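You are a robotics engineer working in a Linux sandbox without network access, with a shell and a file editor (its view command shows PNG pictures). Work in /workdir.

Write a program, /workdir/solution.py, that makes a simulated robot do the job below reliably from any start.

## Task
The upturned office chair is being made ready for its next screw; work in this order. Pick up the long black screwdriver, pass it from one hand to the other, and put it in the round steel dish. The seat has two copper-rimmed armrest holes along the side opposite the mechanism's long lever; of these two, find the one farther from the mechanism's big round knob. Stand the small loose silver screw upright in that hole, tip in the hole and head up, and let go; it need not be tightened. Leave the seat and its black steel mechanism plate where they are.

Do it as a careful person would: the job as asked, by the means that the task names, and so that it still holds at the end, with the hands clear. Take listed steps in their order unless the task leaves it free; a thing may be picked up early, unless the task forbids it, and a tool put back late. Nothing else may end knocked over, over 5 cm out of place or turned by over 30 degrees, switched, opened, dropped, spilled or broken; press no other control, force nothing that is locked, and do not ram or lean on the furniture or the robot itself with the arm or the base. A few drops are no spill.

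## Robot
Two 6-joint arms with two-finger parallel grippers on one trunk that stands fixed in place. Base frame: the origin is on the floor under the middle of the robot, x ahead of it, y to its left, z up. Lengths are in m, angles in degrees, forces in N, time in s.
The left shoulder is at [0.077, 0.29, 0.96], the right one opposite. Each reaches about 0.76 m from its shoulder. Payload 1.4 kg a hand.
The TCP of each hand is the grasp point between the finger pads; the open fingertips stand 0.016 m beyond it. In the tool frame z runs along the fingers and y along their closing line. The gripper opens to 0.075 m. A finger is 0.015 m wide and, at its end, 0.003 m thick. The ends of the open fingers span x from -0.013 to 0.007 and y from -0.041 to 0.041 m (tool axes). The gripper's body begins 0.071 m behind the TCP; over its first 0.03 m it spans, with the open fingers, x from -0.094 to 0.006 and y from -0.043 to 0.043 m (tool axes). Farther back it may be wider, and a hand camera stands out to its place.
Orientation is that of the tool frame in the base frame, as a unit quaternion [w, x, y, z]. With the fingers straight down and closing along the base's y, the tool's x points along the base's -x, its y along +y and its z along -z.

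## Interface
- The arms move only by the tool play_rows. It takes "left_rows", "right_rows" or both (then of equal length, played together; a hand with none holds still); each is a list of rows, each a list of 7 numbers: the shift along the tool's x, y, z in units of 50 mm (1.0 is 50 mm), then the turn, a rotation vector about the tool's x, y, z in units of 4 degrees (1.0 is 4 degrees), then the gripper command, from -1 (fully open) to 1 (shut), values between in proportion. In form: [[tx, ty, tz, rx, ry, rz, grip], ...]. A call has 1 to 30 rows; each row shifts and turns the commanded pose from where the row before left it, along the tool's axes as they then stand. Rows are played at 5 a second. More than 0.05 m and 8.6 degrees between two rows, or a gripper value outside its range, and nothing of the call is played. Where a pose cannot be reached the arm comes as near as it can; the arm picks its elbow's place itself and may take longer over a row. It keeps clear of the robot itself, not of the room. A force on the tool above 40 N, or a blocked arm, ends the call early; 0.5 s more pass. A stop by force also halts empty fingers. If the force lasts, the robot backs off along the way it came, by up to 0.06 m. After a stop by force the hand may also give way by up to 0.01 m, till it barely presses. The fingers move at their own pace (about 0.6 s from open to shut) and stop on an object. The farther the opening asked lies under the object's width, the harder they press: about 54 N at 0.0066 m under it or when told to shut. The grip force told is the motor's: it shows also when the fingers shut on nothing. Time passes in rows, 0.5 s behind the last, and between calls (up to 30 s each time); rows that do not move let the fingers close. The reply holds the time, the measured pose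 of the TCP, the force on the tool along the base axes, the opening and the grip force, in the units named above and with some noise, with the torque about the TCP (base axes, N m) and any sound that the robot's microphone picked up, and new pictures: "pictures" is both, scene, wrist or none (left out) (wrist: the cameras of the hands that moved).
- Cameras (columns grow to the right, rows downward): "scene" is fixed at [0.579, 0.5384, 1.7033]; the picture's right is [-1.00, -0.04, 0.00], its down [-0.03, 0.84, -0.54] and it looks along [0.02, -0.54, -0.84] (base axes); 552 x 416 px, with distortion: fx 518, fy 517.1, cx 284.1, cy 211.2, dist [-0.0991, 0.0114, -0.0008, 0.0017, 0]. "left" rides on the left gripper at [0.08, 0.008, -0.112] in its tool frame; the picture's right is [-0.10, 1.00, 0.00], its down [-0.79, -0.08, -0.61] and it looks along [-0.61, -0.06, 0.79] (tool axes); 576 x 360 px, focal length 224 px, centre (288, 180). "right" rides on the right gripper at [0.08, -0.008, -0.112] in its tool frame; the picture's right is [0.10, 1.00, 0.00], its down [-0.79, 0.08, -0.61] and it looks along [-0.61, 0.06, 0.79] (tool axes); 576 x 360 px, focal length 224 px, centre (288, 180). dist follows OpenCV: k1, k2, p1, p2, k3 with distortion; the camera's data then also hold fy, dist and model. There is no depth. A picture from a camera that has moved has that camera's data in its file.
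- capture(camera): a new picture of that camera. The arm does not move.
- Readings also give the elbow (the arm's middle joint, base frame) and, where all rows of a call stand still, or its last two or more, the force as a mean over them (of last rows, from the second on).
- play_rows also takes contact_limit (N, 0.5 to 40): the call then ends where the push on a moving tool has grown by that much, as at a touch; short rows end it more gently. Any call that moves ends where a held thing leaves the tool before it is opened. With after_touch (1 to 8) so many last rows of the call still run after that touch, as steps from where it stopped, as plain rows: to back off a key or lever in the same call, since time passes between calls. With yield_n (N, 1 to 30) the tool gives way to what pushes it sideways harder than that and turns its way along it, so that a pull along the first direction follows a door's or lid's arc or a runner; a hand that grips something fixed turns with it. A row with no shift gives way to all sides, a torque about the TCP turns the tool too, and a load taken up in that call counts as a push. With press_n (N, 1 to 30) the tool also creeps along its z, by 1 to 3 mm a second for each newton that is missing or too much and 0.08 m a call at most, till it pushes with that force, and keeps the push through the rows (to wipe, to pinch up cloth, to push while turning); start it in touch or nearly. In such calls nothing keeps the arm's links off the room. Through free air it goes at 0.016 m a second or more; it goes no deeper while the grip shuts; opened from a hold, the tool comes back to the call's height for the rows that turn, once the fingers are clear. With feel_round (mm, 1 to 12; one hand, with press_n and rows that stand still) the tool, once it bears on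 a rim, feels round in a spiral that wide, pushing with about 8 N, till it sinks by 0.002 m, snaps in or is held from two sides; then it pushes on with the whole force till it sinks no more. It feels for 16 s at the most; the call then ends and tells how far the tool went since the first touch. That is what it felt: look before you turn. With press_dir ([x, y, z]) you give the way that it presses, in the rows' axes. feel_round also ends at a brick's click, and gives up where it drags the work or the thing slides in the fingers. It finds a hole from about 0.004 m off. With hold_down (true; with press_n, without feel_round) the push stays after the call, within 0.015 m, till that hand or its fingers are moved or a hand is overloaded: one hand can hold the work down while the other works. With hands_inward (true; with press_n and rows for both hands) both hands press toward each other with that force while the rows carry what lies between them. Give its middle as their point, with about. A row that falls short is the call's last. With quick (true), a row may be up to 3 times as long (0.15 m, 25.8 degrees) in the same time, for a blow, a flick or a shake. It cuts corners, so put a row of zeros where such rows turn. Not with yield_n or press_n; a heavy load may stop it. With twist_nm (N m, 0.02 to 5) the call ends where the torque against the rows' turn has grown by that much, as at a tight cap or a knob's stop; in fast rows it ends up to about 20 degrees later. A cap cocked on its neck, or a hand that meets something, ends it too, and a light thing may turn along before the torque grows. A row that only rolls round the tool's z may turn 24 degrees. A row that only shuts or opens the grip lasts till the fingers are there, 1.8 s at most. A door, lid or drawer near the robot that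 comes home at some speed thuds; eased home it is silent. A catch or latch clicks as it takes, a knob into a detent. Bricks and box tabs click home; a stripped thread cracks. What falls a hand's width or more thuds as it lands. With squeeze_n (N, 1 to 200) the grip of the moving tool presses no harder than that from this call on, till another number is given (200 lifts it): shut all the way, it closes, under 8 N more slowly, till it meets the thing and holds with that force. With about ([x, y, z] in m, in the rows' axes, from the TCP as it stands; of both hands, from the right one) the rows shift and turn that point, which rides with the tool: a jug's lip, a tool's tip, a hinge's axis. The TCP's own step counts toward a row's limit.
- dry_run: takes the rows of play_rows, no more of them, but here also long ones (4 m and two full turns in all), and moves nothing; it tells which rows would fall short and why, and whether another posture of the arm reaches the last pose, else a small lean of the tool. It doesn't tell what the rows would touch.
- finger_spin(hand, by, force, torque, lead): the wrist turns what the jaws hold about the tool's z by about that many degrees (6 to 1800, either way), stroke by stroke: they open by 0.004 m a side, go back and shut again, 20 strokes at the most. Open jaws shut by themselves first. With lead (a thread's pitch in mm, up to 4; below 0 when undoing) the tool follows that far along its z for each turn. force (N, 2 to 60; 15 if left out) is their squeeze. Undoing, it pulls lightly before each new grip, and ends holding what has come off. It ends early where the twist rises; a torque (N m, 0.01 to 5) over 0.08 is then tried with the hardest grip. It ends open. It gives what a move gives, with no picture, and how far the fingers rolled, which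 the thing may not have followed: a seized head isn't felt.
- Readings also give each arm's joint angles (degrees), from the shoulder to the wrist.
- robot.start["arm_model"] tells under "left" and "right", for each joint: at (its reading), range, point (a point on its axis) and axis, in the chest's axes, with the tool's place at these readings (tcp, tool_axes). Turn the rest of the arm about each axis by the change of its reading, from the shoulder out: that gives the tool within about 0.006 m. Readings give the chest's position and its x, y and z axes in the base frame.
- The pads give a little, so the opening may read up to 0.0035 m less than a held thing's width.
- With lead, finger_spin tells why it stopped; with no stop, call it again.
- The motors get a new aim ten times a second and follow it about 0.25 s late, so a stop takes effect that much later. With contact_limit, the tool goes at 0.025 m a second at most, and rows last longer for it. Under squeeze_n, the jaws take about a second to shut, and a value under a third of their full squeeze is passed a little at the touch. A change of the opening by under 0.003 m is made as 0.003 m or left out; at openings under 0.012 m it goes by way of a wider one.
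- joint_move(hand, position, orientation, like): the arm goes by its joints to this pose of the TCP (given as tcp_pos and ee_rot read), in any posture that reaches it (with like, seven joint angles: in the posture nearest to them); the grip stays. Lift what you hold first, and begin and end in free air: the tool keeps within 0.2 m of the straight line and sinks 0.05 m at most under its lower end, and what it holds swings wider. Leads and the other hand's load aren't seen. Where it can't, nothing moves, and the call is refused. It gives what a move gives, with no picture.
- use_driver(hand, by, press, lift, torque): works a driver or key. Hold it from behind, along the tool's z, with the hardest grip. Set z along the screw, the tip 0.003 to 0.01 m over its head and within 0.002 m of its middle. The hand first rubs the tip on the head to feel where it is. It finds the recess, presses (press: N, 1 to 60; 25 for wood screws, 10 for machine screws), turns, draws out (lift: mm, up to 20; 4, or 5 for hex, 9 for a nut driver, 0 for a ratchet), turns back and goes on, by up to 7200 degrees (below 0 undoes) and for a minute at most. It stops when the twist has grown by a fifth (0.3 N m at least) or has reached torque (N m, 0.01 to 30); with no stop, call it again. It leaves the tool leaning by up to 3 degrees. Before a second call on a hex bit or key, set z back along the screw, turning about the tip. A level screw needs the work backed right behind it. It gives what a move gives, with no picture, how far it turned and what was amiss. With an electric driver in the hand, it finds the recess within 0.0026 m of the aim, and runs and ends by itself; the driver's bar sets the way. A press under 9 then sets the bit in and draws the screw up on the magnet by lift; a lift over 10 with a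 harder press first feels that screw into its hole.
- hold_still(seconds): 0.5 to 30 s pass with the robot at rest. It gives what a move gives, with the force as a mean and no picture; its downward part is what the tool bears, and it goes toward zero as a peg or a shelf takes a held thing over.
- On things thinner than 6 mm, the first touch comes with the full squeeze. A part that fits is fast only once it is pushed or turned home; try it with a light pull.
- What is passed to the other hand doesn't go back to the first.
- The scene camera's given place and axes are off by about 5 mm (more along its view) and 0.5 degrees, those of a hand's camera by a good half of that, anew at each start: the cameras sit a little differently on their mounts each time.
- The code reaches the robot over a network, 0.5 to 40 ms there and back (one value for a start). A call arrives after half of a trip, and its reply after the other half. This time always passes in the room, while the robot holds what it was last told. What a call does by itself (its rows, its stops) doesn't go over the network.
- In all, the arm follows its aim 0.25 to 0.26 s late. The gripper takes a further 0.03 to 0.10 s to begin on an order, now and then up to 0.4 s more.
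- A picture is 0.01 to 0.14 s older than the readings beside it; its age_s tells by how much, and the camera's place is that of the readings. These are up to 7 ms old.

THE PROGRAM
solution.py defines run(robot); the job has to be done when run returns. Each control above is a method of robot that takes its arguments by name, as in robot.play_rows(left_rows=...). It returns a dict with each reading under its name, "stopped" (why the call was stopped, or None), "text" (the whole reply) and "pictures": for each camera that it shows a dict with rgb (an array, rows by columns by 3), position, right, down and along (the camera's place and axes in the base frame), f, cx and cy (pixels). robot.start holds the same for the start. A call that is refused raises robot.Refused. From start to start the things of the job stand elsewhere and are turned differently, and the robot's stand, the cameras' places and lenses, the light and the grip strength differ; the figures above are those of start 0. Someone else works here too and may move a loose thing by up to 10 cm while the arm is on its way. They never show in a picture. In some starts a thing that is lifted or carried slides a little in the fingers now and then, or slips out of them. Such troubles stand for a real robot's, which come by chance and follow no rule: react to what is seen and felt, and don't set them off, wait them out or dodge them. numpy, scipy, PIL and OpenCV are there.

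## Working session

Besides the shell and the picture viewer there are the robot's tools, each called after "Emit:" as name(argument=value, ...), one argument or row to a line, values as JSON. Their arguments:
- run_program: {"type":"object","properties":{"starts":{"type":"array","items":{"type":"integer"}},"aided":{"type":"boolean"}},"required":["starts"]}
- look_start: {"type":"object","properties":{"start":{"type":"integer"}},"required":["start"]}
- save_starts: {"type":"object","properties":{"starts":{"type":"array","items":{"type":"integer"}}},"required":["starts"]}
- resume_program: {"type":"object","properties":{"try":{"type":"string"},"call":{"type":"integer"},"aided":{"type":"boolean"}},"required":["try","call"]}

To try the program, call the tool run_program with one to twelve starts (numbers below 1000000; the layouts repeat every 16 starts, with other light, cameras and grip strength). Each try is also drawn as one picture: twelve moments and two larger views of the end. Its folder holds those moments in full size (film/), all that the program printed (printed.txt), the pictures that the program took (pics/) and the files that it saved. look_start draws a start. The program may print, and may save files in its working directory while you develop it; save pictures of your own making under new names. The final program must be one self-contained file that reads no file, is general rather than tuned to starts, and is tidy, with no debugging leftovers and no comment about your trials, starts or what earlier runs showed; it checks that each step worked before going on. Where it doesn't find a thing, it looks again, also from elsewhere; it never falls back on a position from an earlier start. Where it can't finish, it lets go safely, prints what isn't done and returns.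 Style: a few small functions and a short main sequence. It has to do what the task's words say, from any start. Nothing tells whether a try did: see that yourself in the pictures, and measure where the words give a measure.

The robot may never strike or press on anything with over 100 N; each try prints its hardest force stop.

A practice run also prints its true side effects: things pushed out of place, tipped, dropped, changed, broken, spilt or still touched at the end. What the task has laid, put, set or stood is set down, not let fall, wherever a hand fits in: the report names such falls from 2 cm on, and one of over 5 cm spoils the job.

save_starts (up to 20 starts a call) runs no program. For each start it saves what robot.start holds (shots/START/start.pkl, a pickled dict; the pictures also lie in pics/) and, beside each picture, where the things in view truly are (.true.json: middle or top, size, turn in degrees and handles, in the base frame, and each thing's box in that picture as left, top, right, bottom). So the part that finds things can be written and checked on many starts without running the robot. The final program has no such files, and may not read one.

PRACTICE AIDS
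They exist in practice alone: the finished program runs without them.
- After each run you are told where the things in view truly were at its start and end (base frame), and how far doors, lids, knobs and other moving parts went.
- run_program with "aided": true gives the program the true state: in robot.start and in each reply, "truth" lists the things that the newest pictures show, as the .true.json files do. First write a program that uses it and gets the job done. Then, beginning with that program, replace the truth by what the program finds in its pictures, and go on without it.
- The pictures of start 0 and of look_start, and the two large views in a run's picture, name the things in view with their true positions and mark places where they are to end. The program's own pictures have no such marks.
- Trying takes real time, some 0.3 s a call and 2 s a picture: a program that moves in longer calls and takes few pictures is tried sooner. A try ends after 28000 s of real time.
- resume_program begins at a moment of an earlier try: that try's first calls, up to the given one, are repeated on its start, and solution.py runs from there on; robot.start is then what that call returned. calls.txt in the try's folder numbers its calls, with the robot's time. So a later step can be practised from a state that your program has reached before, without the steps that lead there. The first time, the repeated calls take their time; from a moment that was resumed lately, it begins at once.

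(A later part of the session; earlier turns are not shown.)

View /workdir/viz/m.png

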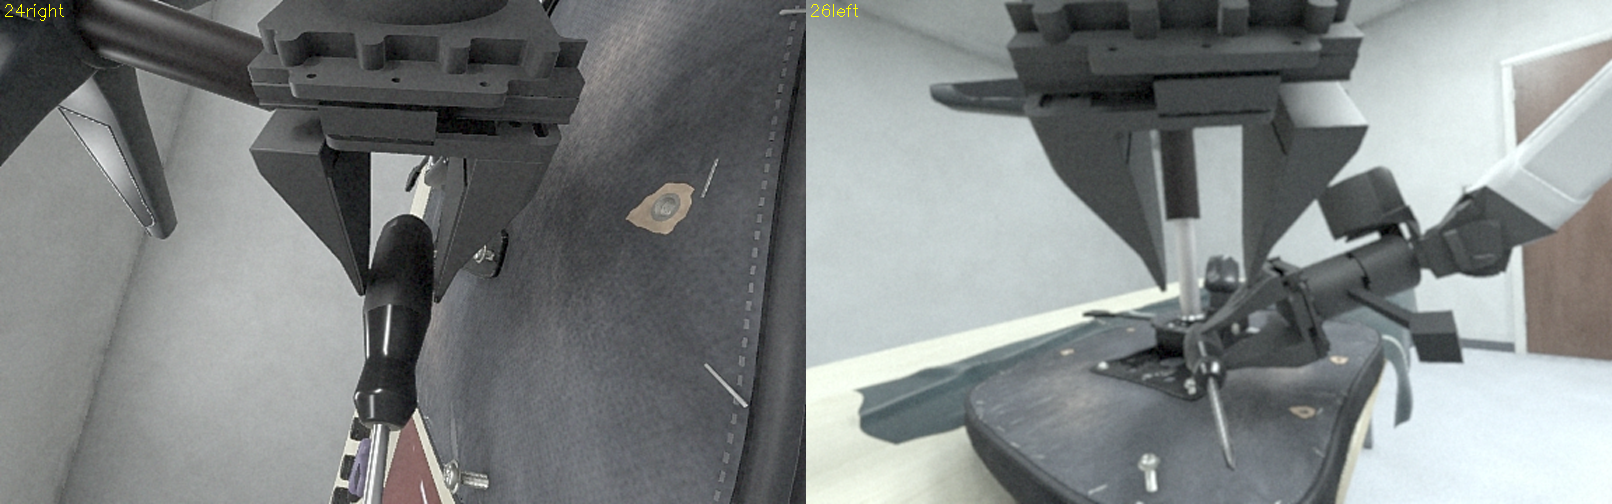

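```bash
cd /workdir && ls && wc -l src/*.py && cat src/a_base.py src/b_parts.py src/c_view.py
```

```text
__pycache__
ba.py
ba0.pkl
ba1.pkl
ba2.pkl
ba2.py
ba3.py
ba4.py
build.py
clr.py
crop.py
dev.py
devdriver.py
exp_pecks.py
fits.py
head.py
jt.py
kin.py
lg.py
lm.py
mont.py
pics
pk.py
runs
shots
sol.py
solution.py
src
start0
stiff.py
t1.py
t2.py
t3.py
t4.py
t5.py
t6.py
t7.py
t8.py
t9.py
t_chair.py
t_fing.py
t_reg.py
tr.py
util.py
views.py
viz
   92 src/a_base.py
   67 src/b_parts.py
  168 src/c_view.py
  149 src/d_find.py
  300 src/e_arm.py
   73 src/f_look.py
  162 src/g_driver.py
  148 src/h_screw.py
   58 src/i_main.py
 1217 total
"""Upturned office chair: screwdriver into the dish by way of both hands, screw into its armrest hole.

The arms' readings are some degrees off, so every hand picture is matched against the marks on
the seat (copper rims, staples, plate screws) and the arm's calibration is updated from it.
Lengths are in metres and angles in radians; drawings of parts are given in millimetres.
"""
import cv2
import numpy as np
from numpy.linalg import inv, norm
from scipy import ndimage
from scipy.spatial.transform import Rotation

MM, DEG = 0.001, np.pi / 180
X, Y, UP = np.eye(3)


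class Failed(Exception):
    """A step could not be done."""


# ---------------------------------------------------------------- geometry

def rot(vector):
    """Rotation matrices of rotation vectors."""
    matrices = Rotation.from_rotvec(np.reshape(vector, (-1, 3))).as_matrix()
    return matrices.reshape(np.shape(vector) + (3,))


def rotvec(matrix):
    vectors = Rotation.from_matrix(np.reshape(matrix[..., :3, :3], (-1, 3, 3))).as_rotvec()
    return vectors.reshape(matrix.shape[:-2] + (3,))


def frame(axes, origin):
    """4 x 4 poses. Like most helpers here, it takes stacks as well."""
    pose = np.zeros(np.broadcast_shapes(np.shape(axes)[:-2], np.shape(origin)[:-1]) + (4, 4))
    pose[..., :3, :3], pose[..., :3, 3], pose[..., 3, 3] = axes, origin, 1
    return pose


def shift(vector):
    return frame(np.eye(3), vector)


def turn(vector):
    return frame(rot(vector), np.zeros(3))


def origin(pose):
    return pose[..., :3, 3]


def carry(pose, points):
    """Points given in a pose's axes, in the outer axes."""
    points = np.asarray(points)
    moved = points @ np.swapaxes(pose[..., :3, :3], -1, -2)
    return moved + (origin(pose) if points.ndim == 1 else origin(pose)[..., None, :])


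def unit(v):
    return v / norm(v, axis=-1, keepdims=True)


def along(axis, amounts):
    return np.multiply.outer(amounts, axis)


def level(angle):
    """Level unit vectors at these headings."""
    return along(X, np.cos(angle)) + along(Y, np.sin(angle))


def heading_of(v):
    return np.arctan2(v[..., 1], v[..., 0])


def hand_pose(place, heading, tilt):
    """Fingers leaning from straight down toward the heading, closing line level, camera below."""
    return shift(place) @ turn(along(UP, heading)) @ turn(along(Y, np.pi - tilt))


def ring(radius, z=0.0, n=16):
    return radius * level(np.arange(n) * 2 * np.pi / n) + UP * z


def grid(*axes):
    return np.stack(np.meshgrid(*axes, indexing="ij"), -1).reshape(-1, len(axes))


def span(half, step):
    return np.arange(-round(half / step), round(half / step) + 1) * step


# ---------------------------------------------------------------- the parts

SEAT_Z = 0.82  # height of the seat's upturned underside on the bench

# The chair's own frame: origin in the middle of the seat's underside, x toward the lever.
HOLES = MM * np.array([[-193.3, 98, 0], [-193.9, -29.4, -0.6], [186.5, 96, 0], [187, -32.4, -1]])
RIMS = [  # outline of the copper round each hole
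    [[13.6, 2.5], [8.4, 5.7], [-3, 9.3], [-7.4, 3.8], [-8.5, 0], [-8.1, -4.5], [-5.1, -6.8],
     [1.1, -8.3], [7.4, -4.7], [12.4, -0.5]],
    [[10.6, 0.6], [6.8, 5], [2.8, 8.4], [-0.4, 9.7], [-7.2, 5.2], [-8.4, -5.6], [-2.2, -7.9],
     [7.5, -5.7], [10.3, -1.6]],
    ring(11, n=8)[:, :2], ring(8, n=8)[:, :2]]
PLATE_SCREWS = MM * np.array([[-82, 115.8, 11.3], [-82.3, -94.2, 11.3], [68, 115.8, 5.5], [67.7, -94.5, 6]])
STAPLES = MM * np.array([  # both ends
    [-204.4, 95.4, -206, 85], [-220.9, 54.2, -212.5, 47.8], [-219.4, -39.5, -212.6, -47.1],
    [-218.5, -117.2, -212.5, -126], [-222.5, 146.2, -213.7, 140.6], [-206.6, 205.2, -210.6, 195.6],
    [-136.1, 238.8, -146.9, 237.2], [-102.5, 249.2, -107.3, 240], [-28, 251.1, -37.8, 246.3],
    [6.9, 251, -4.1, 249.8], [45.4, 246.4, 35.4, 246]])
LEVER = MM * np.array([250, -10, 32])
KNOB = MM * np.array([-10, -68, 95])


def chair_marks():
    """Outlines of the small bright things that are fixed to the seat."""
    marks = [hole + MM * np.c_[rim, np.zeros(len(rim))] for hole, rim in zip(HOLES, RIMS)]
    marks += [head + MM * np.r_[ring(6.3, -2), ring(4, 2.5)] for head in PLATE_SCREWS]
    for x0, y0, x1, y1 in STAPLES:
        ends = np.array([[x0, y0, 0], [x1, y1, 0]])
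        marks.append(np.concatenate([ends + p for p in MM * np.r_[ring(0.6, 0, 4), [UP * 0.6]]]))
    return marks


class Chair:
    def __init__(self, x, y, yaw):
        self.pose = frame(rot(UP * yaw), [x, y, SEAT_Z])
        self.marks = [carry(self.pose, mark) for mark in chair_marks()]

    def target_hole(self):
        """Of the holes opposite the lever, the one farther from the knob."""
        opposite = [hole for hole in HOLES if hole @ LEVER < 0]
        return carry(self.pose, max(opposite, key=lambda hole: norm(hole - KNOB)))


def outline(*groups):
    """Sample points on the outline of a turned part. Each group is a list of circles (place along
    the axis, radius) and the outward directions wanted there (degrees from the axis)."""
    return np.array([[s * MM, r * MM, way * DEG] for circles, ways in groups for s, r in circles for way in ways])


BENCH_Z = 0.75
SIDES = (-90, 90)
DRIVER_LENGTH, HANDLE_RADIUS = 0.186, 0.015
HANDLE = outline(([(8, 14), (25, 15), (45, 15), (62, 14.3), (70, 12.8), (77, 11.2), (85, 9.7), (97, 11)], SIDES),
                 ([(1, 9)], (180,)), ([(3, 12)], (-135, 135)), ([(102, 9.5)], (-55, 55)),
                 ([(55, 15)], (-40, 40)), ([(20, 15)], (-140, 140)))
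SHAFT = outline(([(s, 2.6) for s in range(112, 180, 9)], SIDES))
SCREW_LENGTH, FLANGE_AT, FLANGE_WIDTH = 0.021, 0.0166, 0.0132
SHANK = outline(([(1.5, 3), (4, 3), (7, 3)], SIDES), ([(0.3, 2.7)], (180, -145, 145)))
HEAD = outline(([(16.6, 6.6)], SIDES), ([(19.8, 4.2)], (-45, 45, 0)), ([(16, 6.6)], (-130, 130)))
SCREW = np.r_[SHANK, HEAD]
DISH_RADIUS, DISH_HEIGHT = 0.075, 0.043
DISH_RIM = outline(([(43, 74.5)], range(0, 360, 10)))

FINGER = MM * np.array([[2, 0, 15], [-3, 0, 15], [-12, 0, 8], [-22, 0, -20], [10, 0, -20], [6, 0, 8],
                        [3, 1.3, 16.5], [3, 3, 15], [8, 6.5, -20]])  # its end, the pad at y = 0


# ---------------------------------------------------------------- pictures

def camera_pose(picture):
    axes = np.array([picture[key] for key in ("right", "down", "along")]).T
    return frame(rot(rotvec(axes)), picture["position"])


class View:
    """A picture with its camera. The pose can be corrected by a twist about a pivot."""

    def __init__(self, picture, pivot, camera=None):
        self.rgb = picture["rgb"].astype(np.float32)
        self.gray = np.log(cv2.GaussianBlur(self.rgb.mean(2), (0, 0), 0.6) + 20)
        self.focal = np.array([picture["f"], picture.get("fy", picture["f"])])
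        self.centre = np.array([picture["cx"], picture["cy"]]) - 0.5
        self.dist = picture.get("dist")
        self.camera, self.pivot = camera_pose(picture) if camera is None else camera, pivot
        self.hidden = np.zeros(self.gray.shape, np.uint8)
        self.correct(np.zeros(6))

    def correct(self, twist):
        pose = frame(rot(twist[:3]), self.pivot + twist[3:]) @ shift(-self.pivot) @ self.camera
        self.twist, self.axes, self.pos = twist, pose[:3, :3], origin(pose)

    def project(self, points):
        local = (points - self.pos) @ self.axes
        xy = local[..., :2] / np.maximum(local[..., 2:], 1e-3)
        if self.dist is not None:
            k1, k2, p1, p2, k3 = self.dist
            x, y = xy[..., 0], xy[..., 1]
            r2 = np.minimum(x * x + y * y, 1.5)
            k = 1 + r2 * (k1 + r2 * (k2 + r2 * k3))
            xy = np.stack([x * k + 2 * p1 * x * y + p2 * (r2 + 2 * x * x),
                           y * k + 2 * p2 * x * y + p1 * (r2 + 2 * y * y)], -1)
        return xy * self.focal + self.centre

    def at_height(self, pixels, z):
        """Where the rays through these pixels come down to a height (far off, if they rise)."""
        rays = np.c_[(pixels - self.centre) / self.focal, np.ones(len(pixels))]
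        for _ in range(0 if self.dist is None else 6):
            rays[:, :2] += (pixels - self.project(self.pos + rays @ self.axes.T)) / self.focal
        rays = rays @ self.axes.T
        return self.pos + rays * (z - self.pos[2]) / np.minimum(rays[:, 2:], -1e-3)

    def sample(self, image, points, outside=np.nan):
        """The image's values at these points of the room."""
        uv = self.project(points)
        where = [uv[..., 1], uv[..., 0]]
        values = ndimage.map_coordinates(image, where, order=1, cval=outside)
        return np.where(ndimage.map_coordinates(self.hidden, where, order=0), outside, values)

    def hide(self, parts):
        """Mark what these convex parts cover as not to be used."""
        for part in parts:
            pixels = np.clip(self.project(part), -3000, 3000)
            cv2.fillConvexPoly(self.hidden, cv2.convexHull(np.int32(pixels.round())), 1)

    def sees(self, points):
        return np.isfinite(self.sample(self.gray, points))

    def pixel_jacobian(self, points):
        """How the points' pixels change with the twist."""
        twist, before, columns = self.twist, self.project(points), []
        for step in np.eye(6) * 1e-5:
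            self.correct(twist + step)
            columns.append((self.project(points) - before) / 1e-5)
        self.correct(twist)
        return np.stack(columns, -1)


def silhouette(outlines, corner, size, blur=0.8):
    """Soft mask of the convex hulls of some pixel outlines, in a window."""
    fine = np.zeros((size[1] * 4, size[0] * 4), np.uint8)
    for outline in outlines:
        hull = cv2.convexHull(np.int32(((outline - corner + 0.5) * 8 - 0.5).round()))
        finer = np.zeros((size[1] * 8, size[0] * 8), np.uint8)
        cv2.fillConvexPoly(finer, hull, 255)
        fine = np.maximum(fine, cv2.resize(finer, fine.shape[::-1], interpolation=cv2.INTER_AREA))
    mask = cv2.resize(fine.astype(np.float32) / 255, tuple(size), interpolation=cv2.INTER_AREA)
    return cv2.GaussianBlur(mask, (0, 0), blur)


def match(view, parts, reach, least=0.55, tone=1, crop=None):
    """Where a bright (tone 1) or dark (-1) shape of convex parts, cropped to some points, shows
    within `reach` pixels of where it is expected: (correlation, shift in pixels), best first."""
    image = tone * view.gray
    outlines = [view.project(part) for part in parts]
    pixels = np.concatenate(outlines) if crop is None else view.project(crop)
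    corner = np.floor(pixels.min(0)).astype(int) - 4
    size = np.ceil(pixels.max(0)).astype(int) + 5 - corner
    low = np.maximum(corner - int(reach) - 1, 0)
    high = np.minimum(corner + size + int(reach) + 1, image.shape[::-1])
    if size.max() > 150 or (high - low < size + 2).any():
        return []
    shape = silhouette(outlines, corner, size)
    band = cv2.dilate(np.uint8(shape > 0.3 * shape.max()), np.ones((3, 3)), iterations=3)
    window = np.s_[low[1]:high[1], low[0]:high[0]]
    patch, weight = image[window] - image[window].mean(), band.astype(np.float32)
    shape = (shape - shape[band > 0].mean()) * weight
    total, squares, product, hidden = (
        cv2.matchTemplate(a, b, cv2.TM_CCORR) for a, b in
        [(patch, weight), (patch ** 2, weight), (patch, shape), (np.float32(view.hidden[window]), weight)])
    spread = np.maximum(squares - total ** 2 / band.sum(), 0) + band.sum() * 0.03 ** 2
    score = np.where(hidden > 0.1 * band.sum(), 0, product / np.sqrt(spread * (shape ** 2).sum()))
    peaks = (score == ndimage.maximum_filter(score, 5)) & (score > least)
    found = []
    for y, x in np.argwhere(peaks[1:-1, 1:-1]) + 1:
        fraction = [vertex(*score[y, x - 1:x + 2]), vertex(*score[y - 1:y + 2, x])]
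        found.append((score[y, x], low + [x, y] + fraction - corner))
    return sorted(found, key=lambda peak: -peak[0])[:5]


def vertex(before, peak, after):
    """Offset of the top of the parabola through three samples."""
    return 0.5 * (before - after) / min(before - 2 * peak + after, -1e-9)


def register(view, chair, covariance):
    """Correct the view's pose, uncertain by this covariance, by the chair's marks.
    Returns the twist's new covariance and the number of marks that agree."""
    middles = np.array([mark.mean(0) for mark in chair.marks])
    expected, slopes = view.project(middles), view.pixel_jacobian(middles)
    candidates = []
    for i, mark in enumerate(chair.marks):
        sight = unit(middles[i] - view.pos)
        reach = min(3.5 * np.sqrt(np.trace(slopes[i] @ covariance @ slopes[i].T)) + 3, 70)
        if sight @ view.axes[:, 2] > 0.5 and sight[2] < -0.06:
            sigma = 0.9 if len(HOLES) <= i < len(HOLES) + len(PLATE_SCREWS) else 0.5
            candidates += [(i, score, shift, sigma) for score, shift in match(view, [mark], reach)]
    trials = [agreeing(seed, candidates, slopes, covariance) for seed in candidates]
    merit, chosen = max(trials, key=lambda trial: trial[0], default=(0, []))
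    if len(chosen) < 3 or merit < 6:
        return covariance, 0
    index = [c[0] for c in chosen]
    seen = expected[index] + [c[2] for c in chosen]
    weights = np.repeat([1 / c[3] for c in chosen], 2)
    prior, prior_information = view.twist, inv(covariance)
    for _ in range(4):
        error = (seen - view.project(middles[index])).ravel() * weights
        slope = view.pixel_jacobian(middles[index]).reshape(-1, 6) * weights[:, None]
        information = prior_information + slope.T @ slope
        pull = slope.T @ error + prior_information @ (prior - view.twist)
        view.correct(view.twist + np.linalg.solve(information, pull))
    view.chosen = (index, seen, merit)  # DEV
    return inv(information), len(chosen)


def agreeing(seed, candidates, slopes, covariance):
    """Grow a set of mark sightings that one pose explains, from a seed: (log likelihood, set)."""
    twist, merit, chosen, rest = np.zeros(6), 0.0, [], [seed]
    while rest:
        slope = slopes[[c[0] for c in rest]]
        noise = np.array([(c[3] ** 2 + (0.04 * norm(c[2])) ** 2) for c in rest])
        spread = slope @ covariance @ slope.transpose(0, 2, 1) + noise[:, None, None] * np.eye(2)
        miss = np.array([c[2] for c in rest]) - slope @ twist
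        distance = np.einsum("ni,nij,nj->n", miss, inv(spread), miss)
        gain = 12 * np.array([c[1] for c in rest]) - 3 - 0.5 * (distance + np.log(np.linalg.det(spread)))
        k = int(np.argmax(np.where(distance < 14, gain, -np.inf)))
        if distance[k] >= 14 or (chosen and gain[k] < -1):
            break
        kalman = covariance @ slope[k].T @ inv(spread[k])
        twist, covariance = twist + kalman @ miss[k], covariance - kalman @ slope[k] @ covariance
        merit += gain[k]
        chosen.append(rest[k])
        rest = [c for c in candidates if all(c[0] != other[0] for other in chosen)]
    return merit, chosen
```

```bash
cd /workdir && cat src/d_find.py
```

```text
# ---------------------------------------------------------------- finding things

SCENE_COVARIANCE = np.diag([0.01] * 3 + [0.008] * 3) ** 2


def find_chair(picture):
    """Search the scene picture for the pattern of holes and plate screws round a dark mechanism.
    Returns the chair and the twist that makes the scene camera agree with it."""
    view = View(picture, np.array([0.75, -0.2, SEAT_Z]))
    opened = cv2.morphologyEx(view.gray, cv2.MORPH_OPEN, np.ones((13, 13)))
    dark = opened < np.percentile(view.gray, 90) - 0.5
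    spots = cv2.GaussianBlur(np.minimum(view.gray - opened, 0.9) * dark, (0, 0), 1.6)
    step, xs, ys = 0.003, np.arange(0.15, 1.4, 0.003), np.arange(-0.9, 0.6, 0.003)
    plane = grid(xs, ys, [SEAT_Z]).reshape(len(xs), len(ys), 3)
    holes, heads = (np.minimum(view.sample(spots, plane + UP * z, 0), 0.4) for z in (0, 0.008))
    plain = np.minimum(view.sample(spots + 0.3 * ~dark, plane, 0.3), 0.3)
    around = (HOLES[:, None] + ring(0.022, n=4)).reshape(-1, 3)
    guesses, edge = [], 85
    for yaw in np.radians(np.arange(0, 360, 1.5)):
        score = 0
        for layer, points, weight in (holes, HOLES, 1.5), (heads, PLATE_SCREWS, 1), (plain, around, -0.5):
            for i, j, _ in np.int32((points @ rot(UP * yaw).T / step).round()) + edge:
                score = score + weight * layer[i:i + len(xs) - 2 * edge, j:j + len(ys) - 2 * edge]
        i, j = np.unravel_index(score.argmax(), score.shape)
        guesses.append((score[i, j], xs[i + edge], ys[j + edge], yaw))
    best = (4, None, None)
    for _, x, y, yaw in sorted(guesses, reverse=True)[:8]:
        for _ in range(2):
            chair = Chair(x, y, yaw)
            view = View(picture, origin(chair.pose))
            count = register(view, chair, SCENE_COVARIANCE)[1]
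            yaw -= view.twist[2]
        best = max(best, (count, chair, view.twist), key=lambda guess: guess[0])
    return best[1:]


def axis_frame(start, axis):
    """The pose of a turned part: x along its axis, y level, z down."""
    side = unit(np.cross(axis, UP + 1e-6 * X))
    return frame(np.stack([axis, side, np.cross(axis, side)], -1), start)


def direction(heading, slope):
    return level(heading) * np.cos(slope)[..., None] + along(UP, np.sin(slope))


def contrast(view, poses, samples, pixels=1.2):
    """How much brighter a turned part is just inside its outline than just outside, from -1 to 1,
    for each guess of its pose and each sample. It is 0 where the view does not show it."""
    s, radius, way = samples.T[..., None]
    axis = poses[:, None, :3, 0]
    middle = origin(poses)[:, None] + s * axis
    sight = middle - view.pos
    side = unit(np.cross(axis, sight))
    normal = np.cross(unit(sight), side) * np.cos(way) + side * np.sin(way)
    edge = middle + radius * unit(normal - (normal * axis).sum(-1, keepdims=True) * axis)
    step = normal * norm(sight, axis=-1, keepdims=True) * pixels / view.focal[0]
    rise = view.sample(view.gray, edge - step) - view.sample(view.gray, edge + step)
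    return np.nan_to_num(np.tanh(rise / 0.18))


def large_enough(view, poses, size, pixels):
    """1 where a thing of this size covers so many pixels; less where it is smaller."""
    return np.minimum(size * view.focal[0] / norm(origin(poses) - view.pos, axis=-1) / pixels, 1)


def driver_fit(view, poses):
    shaft = contrast(view, poses, SHAFT, 1.5).reshape(len(poses), -1, 2).mean(-1)
    fit = 0.4 * np.abs(shaft).mean(-1) - 0.6 * contrast(view, poses, HANDLE, 1.5).mean(-1)
    return fit * large_enough(view, poses, 2 * HANDLE_RADIUS, 16)


def screw_fit(view, poses):
    return contrast(view, poses, SCREW).mean(-1) * large_enough(view, poses, FLANGE_WIDTH, 10)


def held_screw_fit(view, poses):
    return np.abs(contrast(view, poses, SCREW)).mean(-1)


def head_fit(view, poses):
    return contrast(view, poses, HEAD).mean(-1)


def dish_fit(view, poses):
    return np.abs(contrast(view, poses, DISH_RIM)).mean(-1)


def search(merit, guesses, spread, keep=160):
    """The best of many guesses, improved by random trials round the best ones; and its merit."""
    random, scores = np.random.default_rng(0), merit(guesses)
    for scale in 0.75 ** np.arange(9):
        best = np.argsort(-scores)[:max(int(keep * scale ** 1.5), 6)]
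        trials = np.repeat(guesses[best], 10, 0)
        trials = trials + random.normal(size=trials.shape) * spread * scale
        guesses, scores = np.r_[guesses[best], trials], np.r_[scores[best], merit(trials)]
    return guesses[scores.argmax()], scores.max()


def refit(fit, views, pose, about, spread):
    """Adjust a pose to the views by a twist (spread in mm and degrees) in the frame `about`.
    Returns the new pose and its mean fit."""
    spread = np.array(spread) * np.repeat([MM, DEG], 3)

    def moved(g):
        return about @ frame(rot((g * spread)[..., 3:]), (g * spread)[..., :3]) @ inv(about) @ pose

    def merit(g):
        return sum(fit(view, moved(g)) for view in views) - 0.012 * (g ** 2).sum(1)

    guesses = np.random.default_rng(0).normal(size=(1500, 6)) * np.linspace(0, 2, 1500)[:, None]
    best = moved(search(merit, guesses, 0.4, 60)[0])
    return best, np.mean([fit(view, best[None])[0] for view in views])


def glints(views, z, inside):
    """Places at this height, within a region, where a view shows something small and bright."""
    found = []
    for view in views:
        gray = cv2.GaussianBlur(view.gray, (0, 0), 0.7)
        raised = gray - cv2.morphologyEx(gray, cv2.MORPH_OPEN, np.ones((15, 15)))
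        peaks = (raised > 0.15) & (gray == ndimage.maximum_filter(gray, 3)) & (view.hidden == 0)
        places = view.at_height(np.argwhere(peaks)[np.argsort(-raised[peaks])][:, ::-1], z)
        found.append(places[inside(places)][:400])
    return np.concatenate(found)


def find_lying(fit, views, places, slope, station):
    """The best pose of a thing that lies with this station of its axis near one of the places,
    and the sum of its fits."""
    def poses(g):
        return axis_frame(g[..., :3], direction(g[..., 3], np.array(slope))) @ shift(-station * X)

    if not len(places):
        return None, 0
    headings = np.arange(0, 360, 6) * DEG
    guesses = np.c_[np.repeat(places, len(headings), 0), np.tile(headings, len(places))]
    best, merit = search(lambda g: sum(fit(view, poses(g)) for view in views), guesses, [0.004, 0.004, 0, 3 * DEG])
    return poses(best), merit


def find_standing(fit, views, places):
    """The best pose of a thing that stands near one of the places, and the sum of its fits."""
    if not len(places):
        return None, 0
    best, merit = search(lambda g: sum(fit(view, axis_frame(g, UP)) for view in views), places, [0.003, 0.003, 0])
    return axis_frame(best, UP), merit
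```

```bash
cd /workdir && cat src/e_arm.py src/f_look.py
```

```text
# ---------------------------------------------------------------- the room

def box_distance(gaps):
    """Signed distance from a box, given the gaps along its axes."""
    return norm(np.maximum(gaps, 0), axis=-1) + np.minimum(gaps.max(-1), 0)


class Room:
    """What the arms have to keep clear of: the seat, its star of legs, and boxes in the chair's frame."""

    def __init__(self, robot):
        self.robot, picture = robot, robot.start["pictures"]["scene"]
        for _ in range(3):
            self.chair, self.twist = find_chair(picture)
            if self.chair:
                break
            picture = robot.capture(camera="scene")["pictures"]["scene"]
        else:
            raise Failed("the chair is not to be seen")
        self.boxes = {"bench": ([-0.23, -2, -1], [2, 2, -0.07]),
                      "mechanism": ([-0.088, -0.11, 0], [0.08, 0.13, 0.03]),
                      "column": ([-0.04, -0.1, 0], [0.02, 0.05, 0.33])}

    def look(self):
        """A new picture from the scene camera."""
        view = View(self.robot.capture(camera="scene")["pictures"]["scene"], origin(self.chair.pose))
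        view.correct(self.twist)
        return view

    def beyond_seat(self, places):
        """How far places are outside the seat's rounded outline, seen from above."""
        return box_distance(np.abs(carry(inv(self.chair.pose), places)[..., :2]) - [0.15, 0.178]) - 0.08

    def on_seat(self, places):
        """Which places are over the seat's near half and not over the mechanism."""
        local = carry(inv(self.chair.pose), places)[..., :2]
        free = (np.abs(local - [-0.004, 0.01]) > [0.07, 0.115]).any(-1)
        return free & (local[..., 0] < 0.07) & (self.beyond_seat(places) < 0)

    def beside_seat(self, places):
        """Which places are over the bench, near the seat."""
        local = carry(inv(self.chair.pose), places)[..., :2]
        return (self.beyond_seat(places) > 0) & (np.abs(local) < [0.25, 0.6]).all(-1)

    def add(self, name, points, margin=0.0):
        local = carry(inv(self.chair.pose), points)
        self.boxes[name] = local.min(0) - margin, local.max(0) + margin

    def distance(self, points, without=()):
        local = carry(inv(self.chair.pose), points)
        radius = norm(local[..., :2] - [-0.01, 0.019], axis=-1)
        gaps = [np.stack([radius - 0.36, 0.313 + 0.2 * radius - local[..., 2]], -1),
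                np.stack([self.beyond_seat(points), local[..., 2] - MM], -1)]
        gaps += [np.maximum(low - local, local - high)
                 for name, (low, high) in self.boxes.items() if name not in without]
        return np.min([box_distance(gap) for gap in gaps], 0)


# ---------------------------------------------------------------- the arms

JOINTS = [0, 1, 3, 4, 5, 6]  # the third of the seven readings belongs to no joint
SHOULDER = np.eye(6)[1]
OPEN = 0.075
HAND_BALLS = MM * np.array([  # x, y, z, radius in the tool's axes
    [-15, 0, -40, 22], [-20, 0, -75, 30], [-60, 0, -95, 36], [-44, 0, -130, 48],
    [40, 0, -112, 12], [80, 0, -112, 17]])
LINK_RADIUS = 0.042
FRICTION = DEG * np.array([0.15, 1.0, 0.4, 0.35, 0.25, 0.15])  # how far each joint trails its aim
# Spread of the calibration: six joint offsets, a shift of the stand, a twist of the tool.
CALIBRATION_SPREAD = np.r_[DEG * np.array([0.8, 0.8, 1, 2, 2, 3.5]), MM * np.array([10, 10, 3]),
                           [0.5 * DEG] * 3, [1.5 * MM] * 3]


def damped(slope, error, damping):
    """The damped least-squares step that takes an error away."""
    wide = np.swapaxes(slope, -1, -2)
    return np.linalg.solve(wide @ slope + damping * np.eye(6), wide @ error[..., None])[..., 0]


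class Linkage:
    """The arm's kinematics as its motors read them."""

    def __init__(self, model, chest):
        self.rest = np.radians(model["at"])[JOINTS]
        self.low, self.high = np.radians(model["range"])[JOINTS].T
        self.low[2] = 18 * DEG  # the elbow stays on this side of straight
        self.points = np.array(model["point"])[JOINTS] + chest
        self.axes = unit(np.array(model["axis"])[JOINTS])
        self.tool = frame(rot(rotvec(np.array(model["tool_axes"]).T)), np.add(model["tcp"], chest))

    def forward(self, q):
        """The tool's pose, the joints' points and the Jacobian (turn, shift)."""
        links = shift(self.points) @ turn(self.axes * (q - self.rest)[..., None]) @ shift(-self.points)
        pose, points, axes = np.eye(4), [], []
        for i in range(6):
            pose = pose @ links[..., i, :, :]
            points.append(carry(pose, self.points[i]))
            axes.append(pose[..., :3, :3] @ self.axes[i])
        pose, points, axes = pose @ self.tool, np.stack(points, -2), np.stack(axes, -2)
        screws = np.concatenate([axes, np.cross(axes, origin(pose)[..., None, :] - points)], -1)
        return pose, points, np.swapaxes(screws, -1, -2)

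    def inverse(self, goal, q=None, straightest=None):
        """Joint angles for the poses, and whether they get there."""
        if q is None:
            q = DEG * np.array([0, 45, 70, 20, 90, 0]) + along(
                np.eye(6)[0], heading_of(origin(goal) - self.points[0]))
        weights = np.array([0.2, 0.2, 0.2, 1, 1, 1])
        low = np.where(np.arange(6) == 2, straightest or self.low, self.low)
        for _ in range(25):
            pose, _, jacobian = self.forward(q)
            error = weights * np.concatenate([rotvec(goal @ inv(pose)), origin(goal) - origin(pose)], -1)
            if np.abs(error).max() < 1e-6:
                break
            slope = weights[:, None] * jacobian
            step = damped(slope, error, 2e-5)
            pinned = (q <= low) & (step < 0) | (q >= self.high) & (step > 0)
            step = damped(slope * ~pinned[..., None, :], error, 2e-5)
            q = np.clip(q + step / np.maximum(1, np.abs(step).max(-1, keepdims=True) / 0.4), low, self.high)
        return q, norm(error, axis=-1) < 0.5 * MM


class Arm:
    """Moves one hand in the room's true coordinates, and keeps its calibration."""

    def __init__(self, robot, side, room):
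        self.robot, self.side, self.room, self.other = robot, side, room, None
        self.linkage = Linkage(robot.start["arm_model"][side], robot.start["chest position"])
        self.state, self.covariance = np.zeros(15), np.diag(CALIBRATION_SPREAD ** 2)
        self.read(robot.start)
        self.aim_q, self.seen_q, self.trail = self.q, self.q, np.zeros(6)
        self.mount = inv(self.reading) @ camera_pose(robot.start["pictures"][side])
        self.opening, self.held, self.load = OPEN, None, np.zeros((0, 4))

    def read(self, reply):
        w, x, y, z = reply[self.side + "_ee_rot"]
        self.reading = frame(Rotation.from_quat([x, y, z, w]).as_matrix(), reply[self.side + "_tcp_pos"])
        self.motors = np.radians(reply[self.side + "_joint angles"])[JOINTS]
        self.q = self.linkage.inverse(self.reading, self.motors, 2 * DEG)[0]
        self.width = reply[self.side + "_grip_width"]
        return reply

    def slack(self):
        return frame(rot(self.state[9:12]), self.state[12:])

    def pose(self, q=None):
        """Where the tool truly is, now or at these readings."""
        pose = self.linkage.forward((self.q if q is None else q) + self.state[:6])[0]
        return shift(self.state[6:9]) @ pose @ self.slack()

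    def solve(self, goal, near=None):
        """The readings at which the tool truly has these poses, and whether it gets there."""
        goal = shift(-self.state[6:9]) @ goal @ inv(self.slack())
        q, reached = self.linkage.inverse(goal, None if near is None else near + self.state[:6])
        return q - self.state[:6], reached

    def picture(self):
        return self.play([self.aim_q], pictures="wrist")["pictures"][self.side]

    def look(self, picture=None):
        """A picture from the hand, matched with the chair; this improves the calibration."""
        if picture is None:
            picture = self.picture()
        kept = np.r_[np.ones(9), np.full(6, 0.98 * np.exp(-norm(self.q - self.seen_q) / 0.8))]
        self.state, self.seen_q = kept * self.state, self.q
        self.covariance = np.outer(kept, kept) * self.covariance + np.diag((1 - kept ** 2) * CALIBRATION_SPREAD ** 2)
        pose = self.pose()
        slope = np.hstack([self.linkage.forward(self.q + self.state[:6])[2], np.eye(6)[:, 3:],
                           np.kron(np.eye(2), pose[:3, :3])])
        view = View(picture, origin(pose), pose @ self.mount)
        view.hide(self.fingers())
        before = slope @ self.covariance @ slope.T
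        after, view.marks_seen = register(view, self.room.chair, before)
        gain = self.covariance @ slope.T @ inv(before)
        self.state = self.state + gain @ view.twist
        self.covariance = self.covariance - gain @ (before - after) @ gain.T
        view.after = after  # DEV
        getattr(self.robot, 'views', []).append(view); view.side = self.side; view.hand = self.pose()  # DEV
        return view

    def fingers(self):
        """Rough outlines of the two fingers, in the room."""
        outline = MM * np.array([[-8, 0, 17], [7, 0, 17], [11, 0, -20], [11, 0, -70], [-45, 0, -70], [-30, 0, -20]])
        thickness = 0.004 + 0.25 * (0.017 - outline[:, 2])
        return [carry(self.pose(), np.r_[outline + side * Y * (self.width / 2 - MM),
                                         outline + side * along(Y, self.width / 2 + thickness)])
                for side in (-1, 1)]

    def balls(self, q):
        """The arm, the hand and its load as balls: centres and radii."""
        pose, joints = self.pose(q), self.linkage.forward(q + self.state[:6])[1] + self.state[6:9]
        hand = np.r_[HAND_BALLS, self.load]
        links = np.array([[1, 0], [0.67, 0.33], [0.33, 0.67], [0, 1]]) @ joints[..., 2:4, :]
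        wrist = carry(pose, MM * np.array([[-44, 0, -175]]))
        return (np.concatenate([carry(pose, hand[:, :3]), wrist, links], -2),
                np.r_[hand[:, 3], [LINK_RADIUS] * 5])

    def clearance(self, q, without=(), other_q=None):
        """Least distance of all but the fingertips from the room and from the other arm."""
        centres, radii = self.balls(q)
        others, other_radii = self.other.balls(self.other.q if other_q is None else other_q)
        apart = norm(centres[..., None, :] - others[..., None, :, :], axis=-1) - other_radii
        return (np.minimum(self.room.distance(centres, without), apart.min(-1)) - radii).min(-1)

    def play(self, path, **options):
        """Command these joint angles, one set a row."""
        poses = self.linkage.forward(np.array([self.aim_q, *path]))[0]
        steps = inv(poses[:-1]) @ poses[1:]
        grip = np.full(len(steps), 1 - 2 * self.opening / OPEN)
        rows = np.c_[origin(steps) / 0.05, rotvec(steps) / (4 * DEG), grip].tolist()
        offset = self.aim_q - self.motors - self.trail
        for first in range(0, len(rows), 30):
            reply = self.read(self.robot.play_rows(**{self.side + "_rows": rows[first:first + 30]}, **options))
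            if reply["stopped"] or "out of reach" in reply["text"]:
                note("SHORT", [v for k, v in reply.items() if "reach" in k])  # DEV
                self.aim_q, self.trail = self.q, np.zeros(6)
                return reply
        self.aim_q, self.trail = path[-1], np.clip(path[-1] - self.motors - offset, -FRICTION, FRICTION)
        return reply

    def sweep(self, corners, pace=1.0, **options):
        """Go through joint-space corners, starting and ending gently."""
        fine = np.concatenate([np.linspace(a, b, 40) for a, b in zip([self.aim_q, *corners], corners)])
        poses = self.linkage.forward(fine)[0]
        steps = inv(poses[:-1]) @ poses[1:]
        effort = np.maximum(norm(origin(steps), axis=-1) / 0.025, norm(rotvec(steps), axis=-1) / (5.2 * DEG))
        done = np.r_[0, np.cumsum(effort + 1e-9)]
        ease = 0.5 - 0.5 * np.cos(np.linspace(0, np.pi, int(done[-1] / pace) + 3)[1:])
        path = np.stack([np.interp(ease * done[-1], done, joint) for joint in fine.T], -1)
        return self.play([*path, path[-1]], **options)

    def travel(self, goal):
        """Go to a pose through free air, by a detour if the direct way is not clear."""
        end, reached = self.solve(goal)
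        if not reached:
            raise Failed(f"the {self.side} hand cannot reach where it has to go")
        random = np.random.default_rng(0)
        spread = random.uniform(0, 0.5, (400, 1)) * random.normal(size=(400, 6))
        vias = self.q + random.uniform(0.1, 0.9, (400, 1)) * (end - self.q) + spread * (np.arange(400) > 0)[:, None]
        vias = np.clip(vias, self.linkage.low + 0.05, self.linkage.high - 0.05)
        paths = np.concatenate([np.linspace(self.q, vias, 14), np.linspace(vias, end, 14)])
        tips = carry(self.pose(paths), [[0, side * self.width / 2, 0.012] for side in (-1, 1)])
        room = np.minimum(self.clearance(paths), self.room.distance(tips).min(-1) - 0.015)
        steps = norm(np.diff(paths, axis=0), axis=-1)
        cost = (steps * (1 + (np.maximum(0.03 - room[1:], 0) / 0.008) ** 2)).sum(0)
        if room[2:-2, cost.argmin()].min() < 0.004: note(self.side, "TIGHT", room[:, cost.argmin()] / MM)  # DEV
        return self.sweep([vias[cost.argmin()], end])

    def advance(self, step, **options):
        """Turn the joints by so much, allowing for their friction; idle joints are relaxed."""
        aim = self.aim_q + step + FRICTION * np.tanh(step / (0.06 * DEG)) - self.trail
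        return self.sweep([np.clip(aim, self.linkage.low, self.linkage.high)], **options)

    def move(self, goal, **options):
        """Go straight to a pose nearby."""
        return self.advance(self.solve(goal, self.q)[0] - self.q, **options)

    def slopes(self, point):
        """How the tool turns and a point of it shifts with each joint."""
        pose, _, jacobian = self.linkage.forward(self.q + self.state[:6])
        return jacobian[:3], jacobian[3:] + np.cross(jacobian[:3].T, pose[:3, :3] @ point).T

    def fine_step(self, point, offset):
        """The joint step that shifts a point of the tool a little without the shoulder, which sticks most."""
        turns, shifts = self.slopes(point)
        return damped(np.r_[0.01 * turns, shifts] * (1 - SHOULDER), np.r_[0, 0, 0, offset], 2e-5)

    def settle(self, goal, within=(0.7, 0.7, 1.5), tries=8, point=np.zeros(3)):
        """Creep up on a pose till a point of the tool is within so many millimetres of its place."""
        for left in range(tries, -1, -1):
            miss = carry(goal, point) - carry(self.pose(), point)
            step = self.fine_step(point, miss)
            askew = norm(rotvec(goal @ inv(self.pose(self.q + step)))) > 3 * DEG
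            if (np.abs(miss) < MM * np.array(within)).all() and not askew:
                return True
            if left:
                self.move(goal) if askew or norm(miss) > 0.012 else self.advance(0.8 * step)
        return False

    def relax(self):
        """Stop pushing on whatever the hand touches."""
        self.play([self.q] * 2)
        self.trail = np.zeros(6)

    def grip(self, opening, **options):
        self.opening = opening
        return self.play([self.aim_q] * 4, **options)

    def ease(self, poses, without=(), other_q=None):
        """How comfortable these poses are: 0 with room to spare, below -1 out of the question."""
        q, reached = self.solve(poses)
        slack = np.minimum(q - self.linkage.low, self.linkage.high - q)
        cramped = np.maximum(1 - slack / (DEG * np.array([8, 8, 42, 10, 20, 10])), 0).max(-1)
        near = np.maximum(1 - self.clearance(q, without, other_q) / 0.03, 0)
        return np.where(reached, -(cramped / 0.52) ** 2 - (near / 0.87) ** 4, -100)

    def bearing(self, place):
        return heading_of(place - self.linkage.points[0])


# ---------------------------------------------------------------- looking with the hands

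def note(*words):  # DEV
    print(*words)  # DEV
# DEV
# DEV
def check(name, place):  # DEV
    return ''  # DEV
# DEV
# DEV
def rest_pose(arm, outward=25 * DEG):
    side = np.sign(arm.linkage.points[0, 1])
    return hand_pose([0.42, side * 0.44, 0.93], side * outward, 70 * DEG)


def align_camera(arm):
    """Find how the camera sits on the hand, from the open fingertips against the wall."""
    fingers = [(FINGER + Y * OPEN / 2) * [1, side, 1] for side in (-1, 1)]
    for outward in DEG * np.array([25, 5, 50]):
        arm.travel(rest_pose(arm, outward))
        view = View(arm.picture(), np.zeros(3), arm.mount)
        for reach in 18, 4:
            found = [match(view, [finger], reach, 0.85, -1, finger[finger[:, 2] > 0]) for finger in fingers]
            if not all(found):
                break
            slope = view.pixel_jacobian(np.array([finger[0] for finger in fingers]))[..., 3:]
            step = np.linalg.lstsq(slope.reshape(4, 3), np.ravel([f[0][1] for f in found]), rcond=None)[0]
            view.correct(view.twist + np.r_[0, 0, 0, step])
        else:
            arm.mount = shift(view.twist[3:]) @ arm.mount
            print(arm.side, "mount", view.twist[3:] / MM, [round(float(f[0][0]), 2) for f in found])  # DEV
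            return
    raise Failed(f"the {arm.side} camera does not see its own fingertips")


def watch(arm, place, distance=0.21, heading=None, steep=42 * DEG):
    """Look at a place, as nearly as can be from this distance, heading and steepness."""
    heading = arm.bearing(place) if heading is None else heading
    options = grid(span(60 * DEG, 10 * DEG), span(20 * DEG, 5 * DEG), np.array([-0.04, -0.02, 0, 0.02, 0.04, 0.07, 0.1, 0.15, 0.2]))
    sight = along([-0.26, 0, 0.966], distance + options[:, 2]) + origin(arm.mount)
    poses = hand_pose(place, heading + options[:, 0], 75 * DEG - steep + options[:, 1]) @ shift(-sight)
    low = np.maximum(0.05 - arm.room.distance(carry(poses, UP * 0.016)), 0)
    cost = (np.c_[options, low] ** 2 / np.array([50 * DEG, 20 * DEG, 0.08, 0.015]) ** 2).sum(1)
    ease = arm.ease(poses)
    if ease.max() > -50:
        arm.travel(poses[np.argmin(cost - 2 * ease)])
    return arm.look()



def survey(arms, place):
    """Views of a place on the chair from both hands and from the scene camera."""
    room = arms[0].room
    place = carry(room.chair.pose, place)
    return [watch(arm, place, 0.25) for arm in arms] + [room.look()]


def rest(*arms):
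    for arm in arms:
        arm.travel(rest_pose(arm))


def take_hold(arm, pose, balls):
    """Note where in the hand a turned part is, spun so that its y lies along the closing line."""
    held = inv(arm.pose()) @ pose
    arm.held = held @ turn(X * np.arctan2(held[1, 2], held[1, 1]))
    arm.load = np.c_[carry(arm.held, balls[:, :3]), balls[:, 3]]


def let_go(arm, opening):
    arm.held, arm.load = None, np.zeros((0, 4))
    arm.grip(opening)
```

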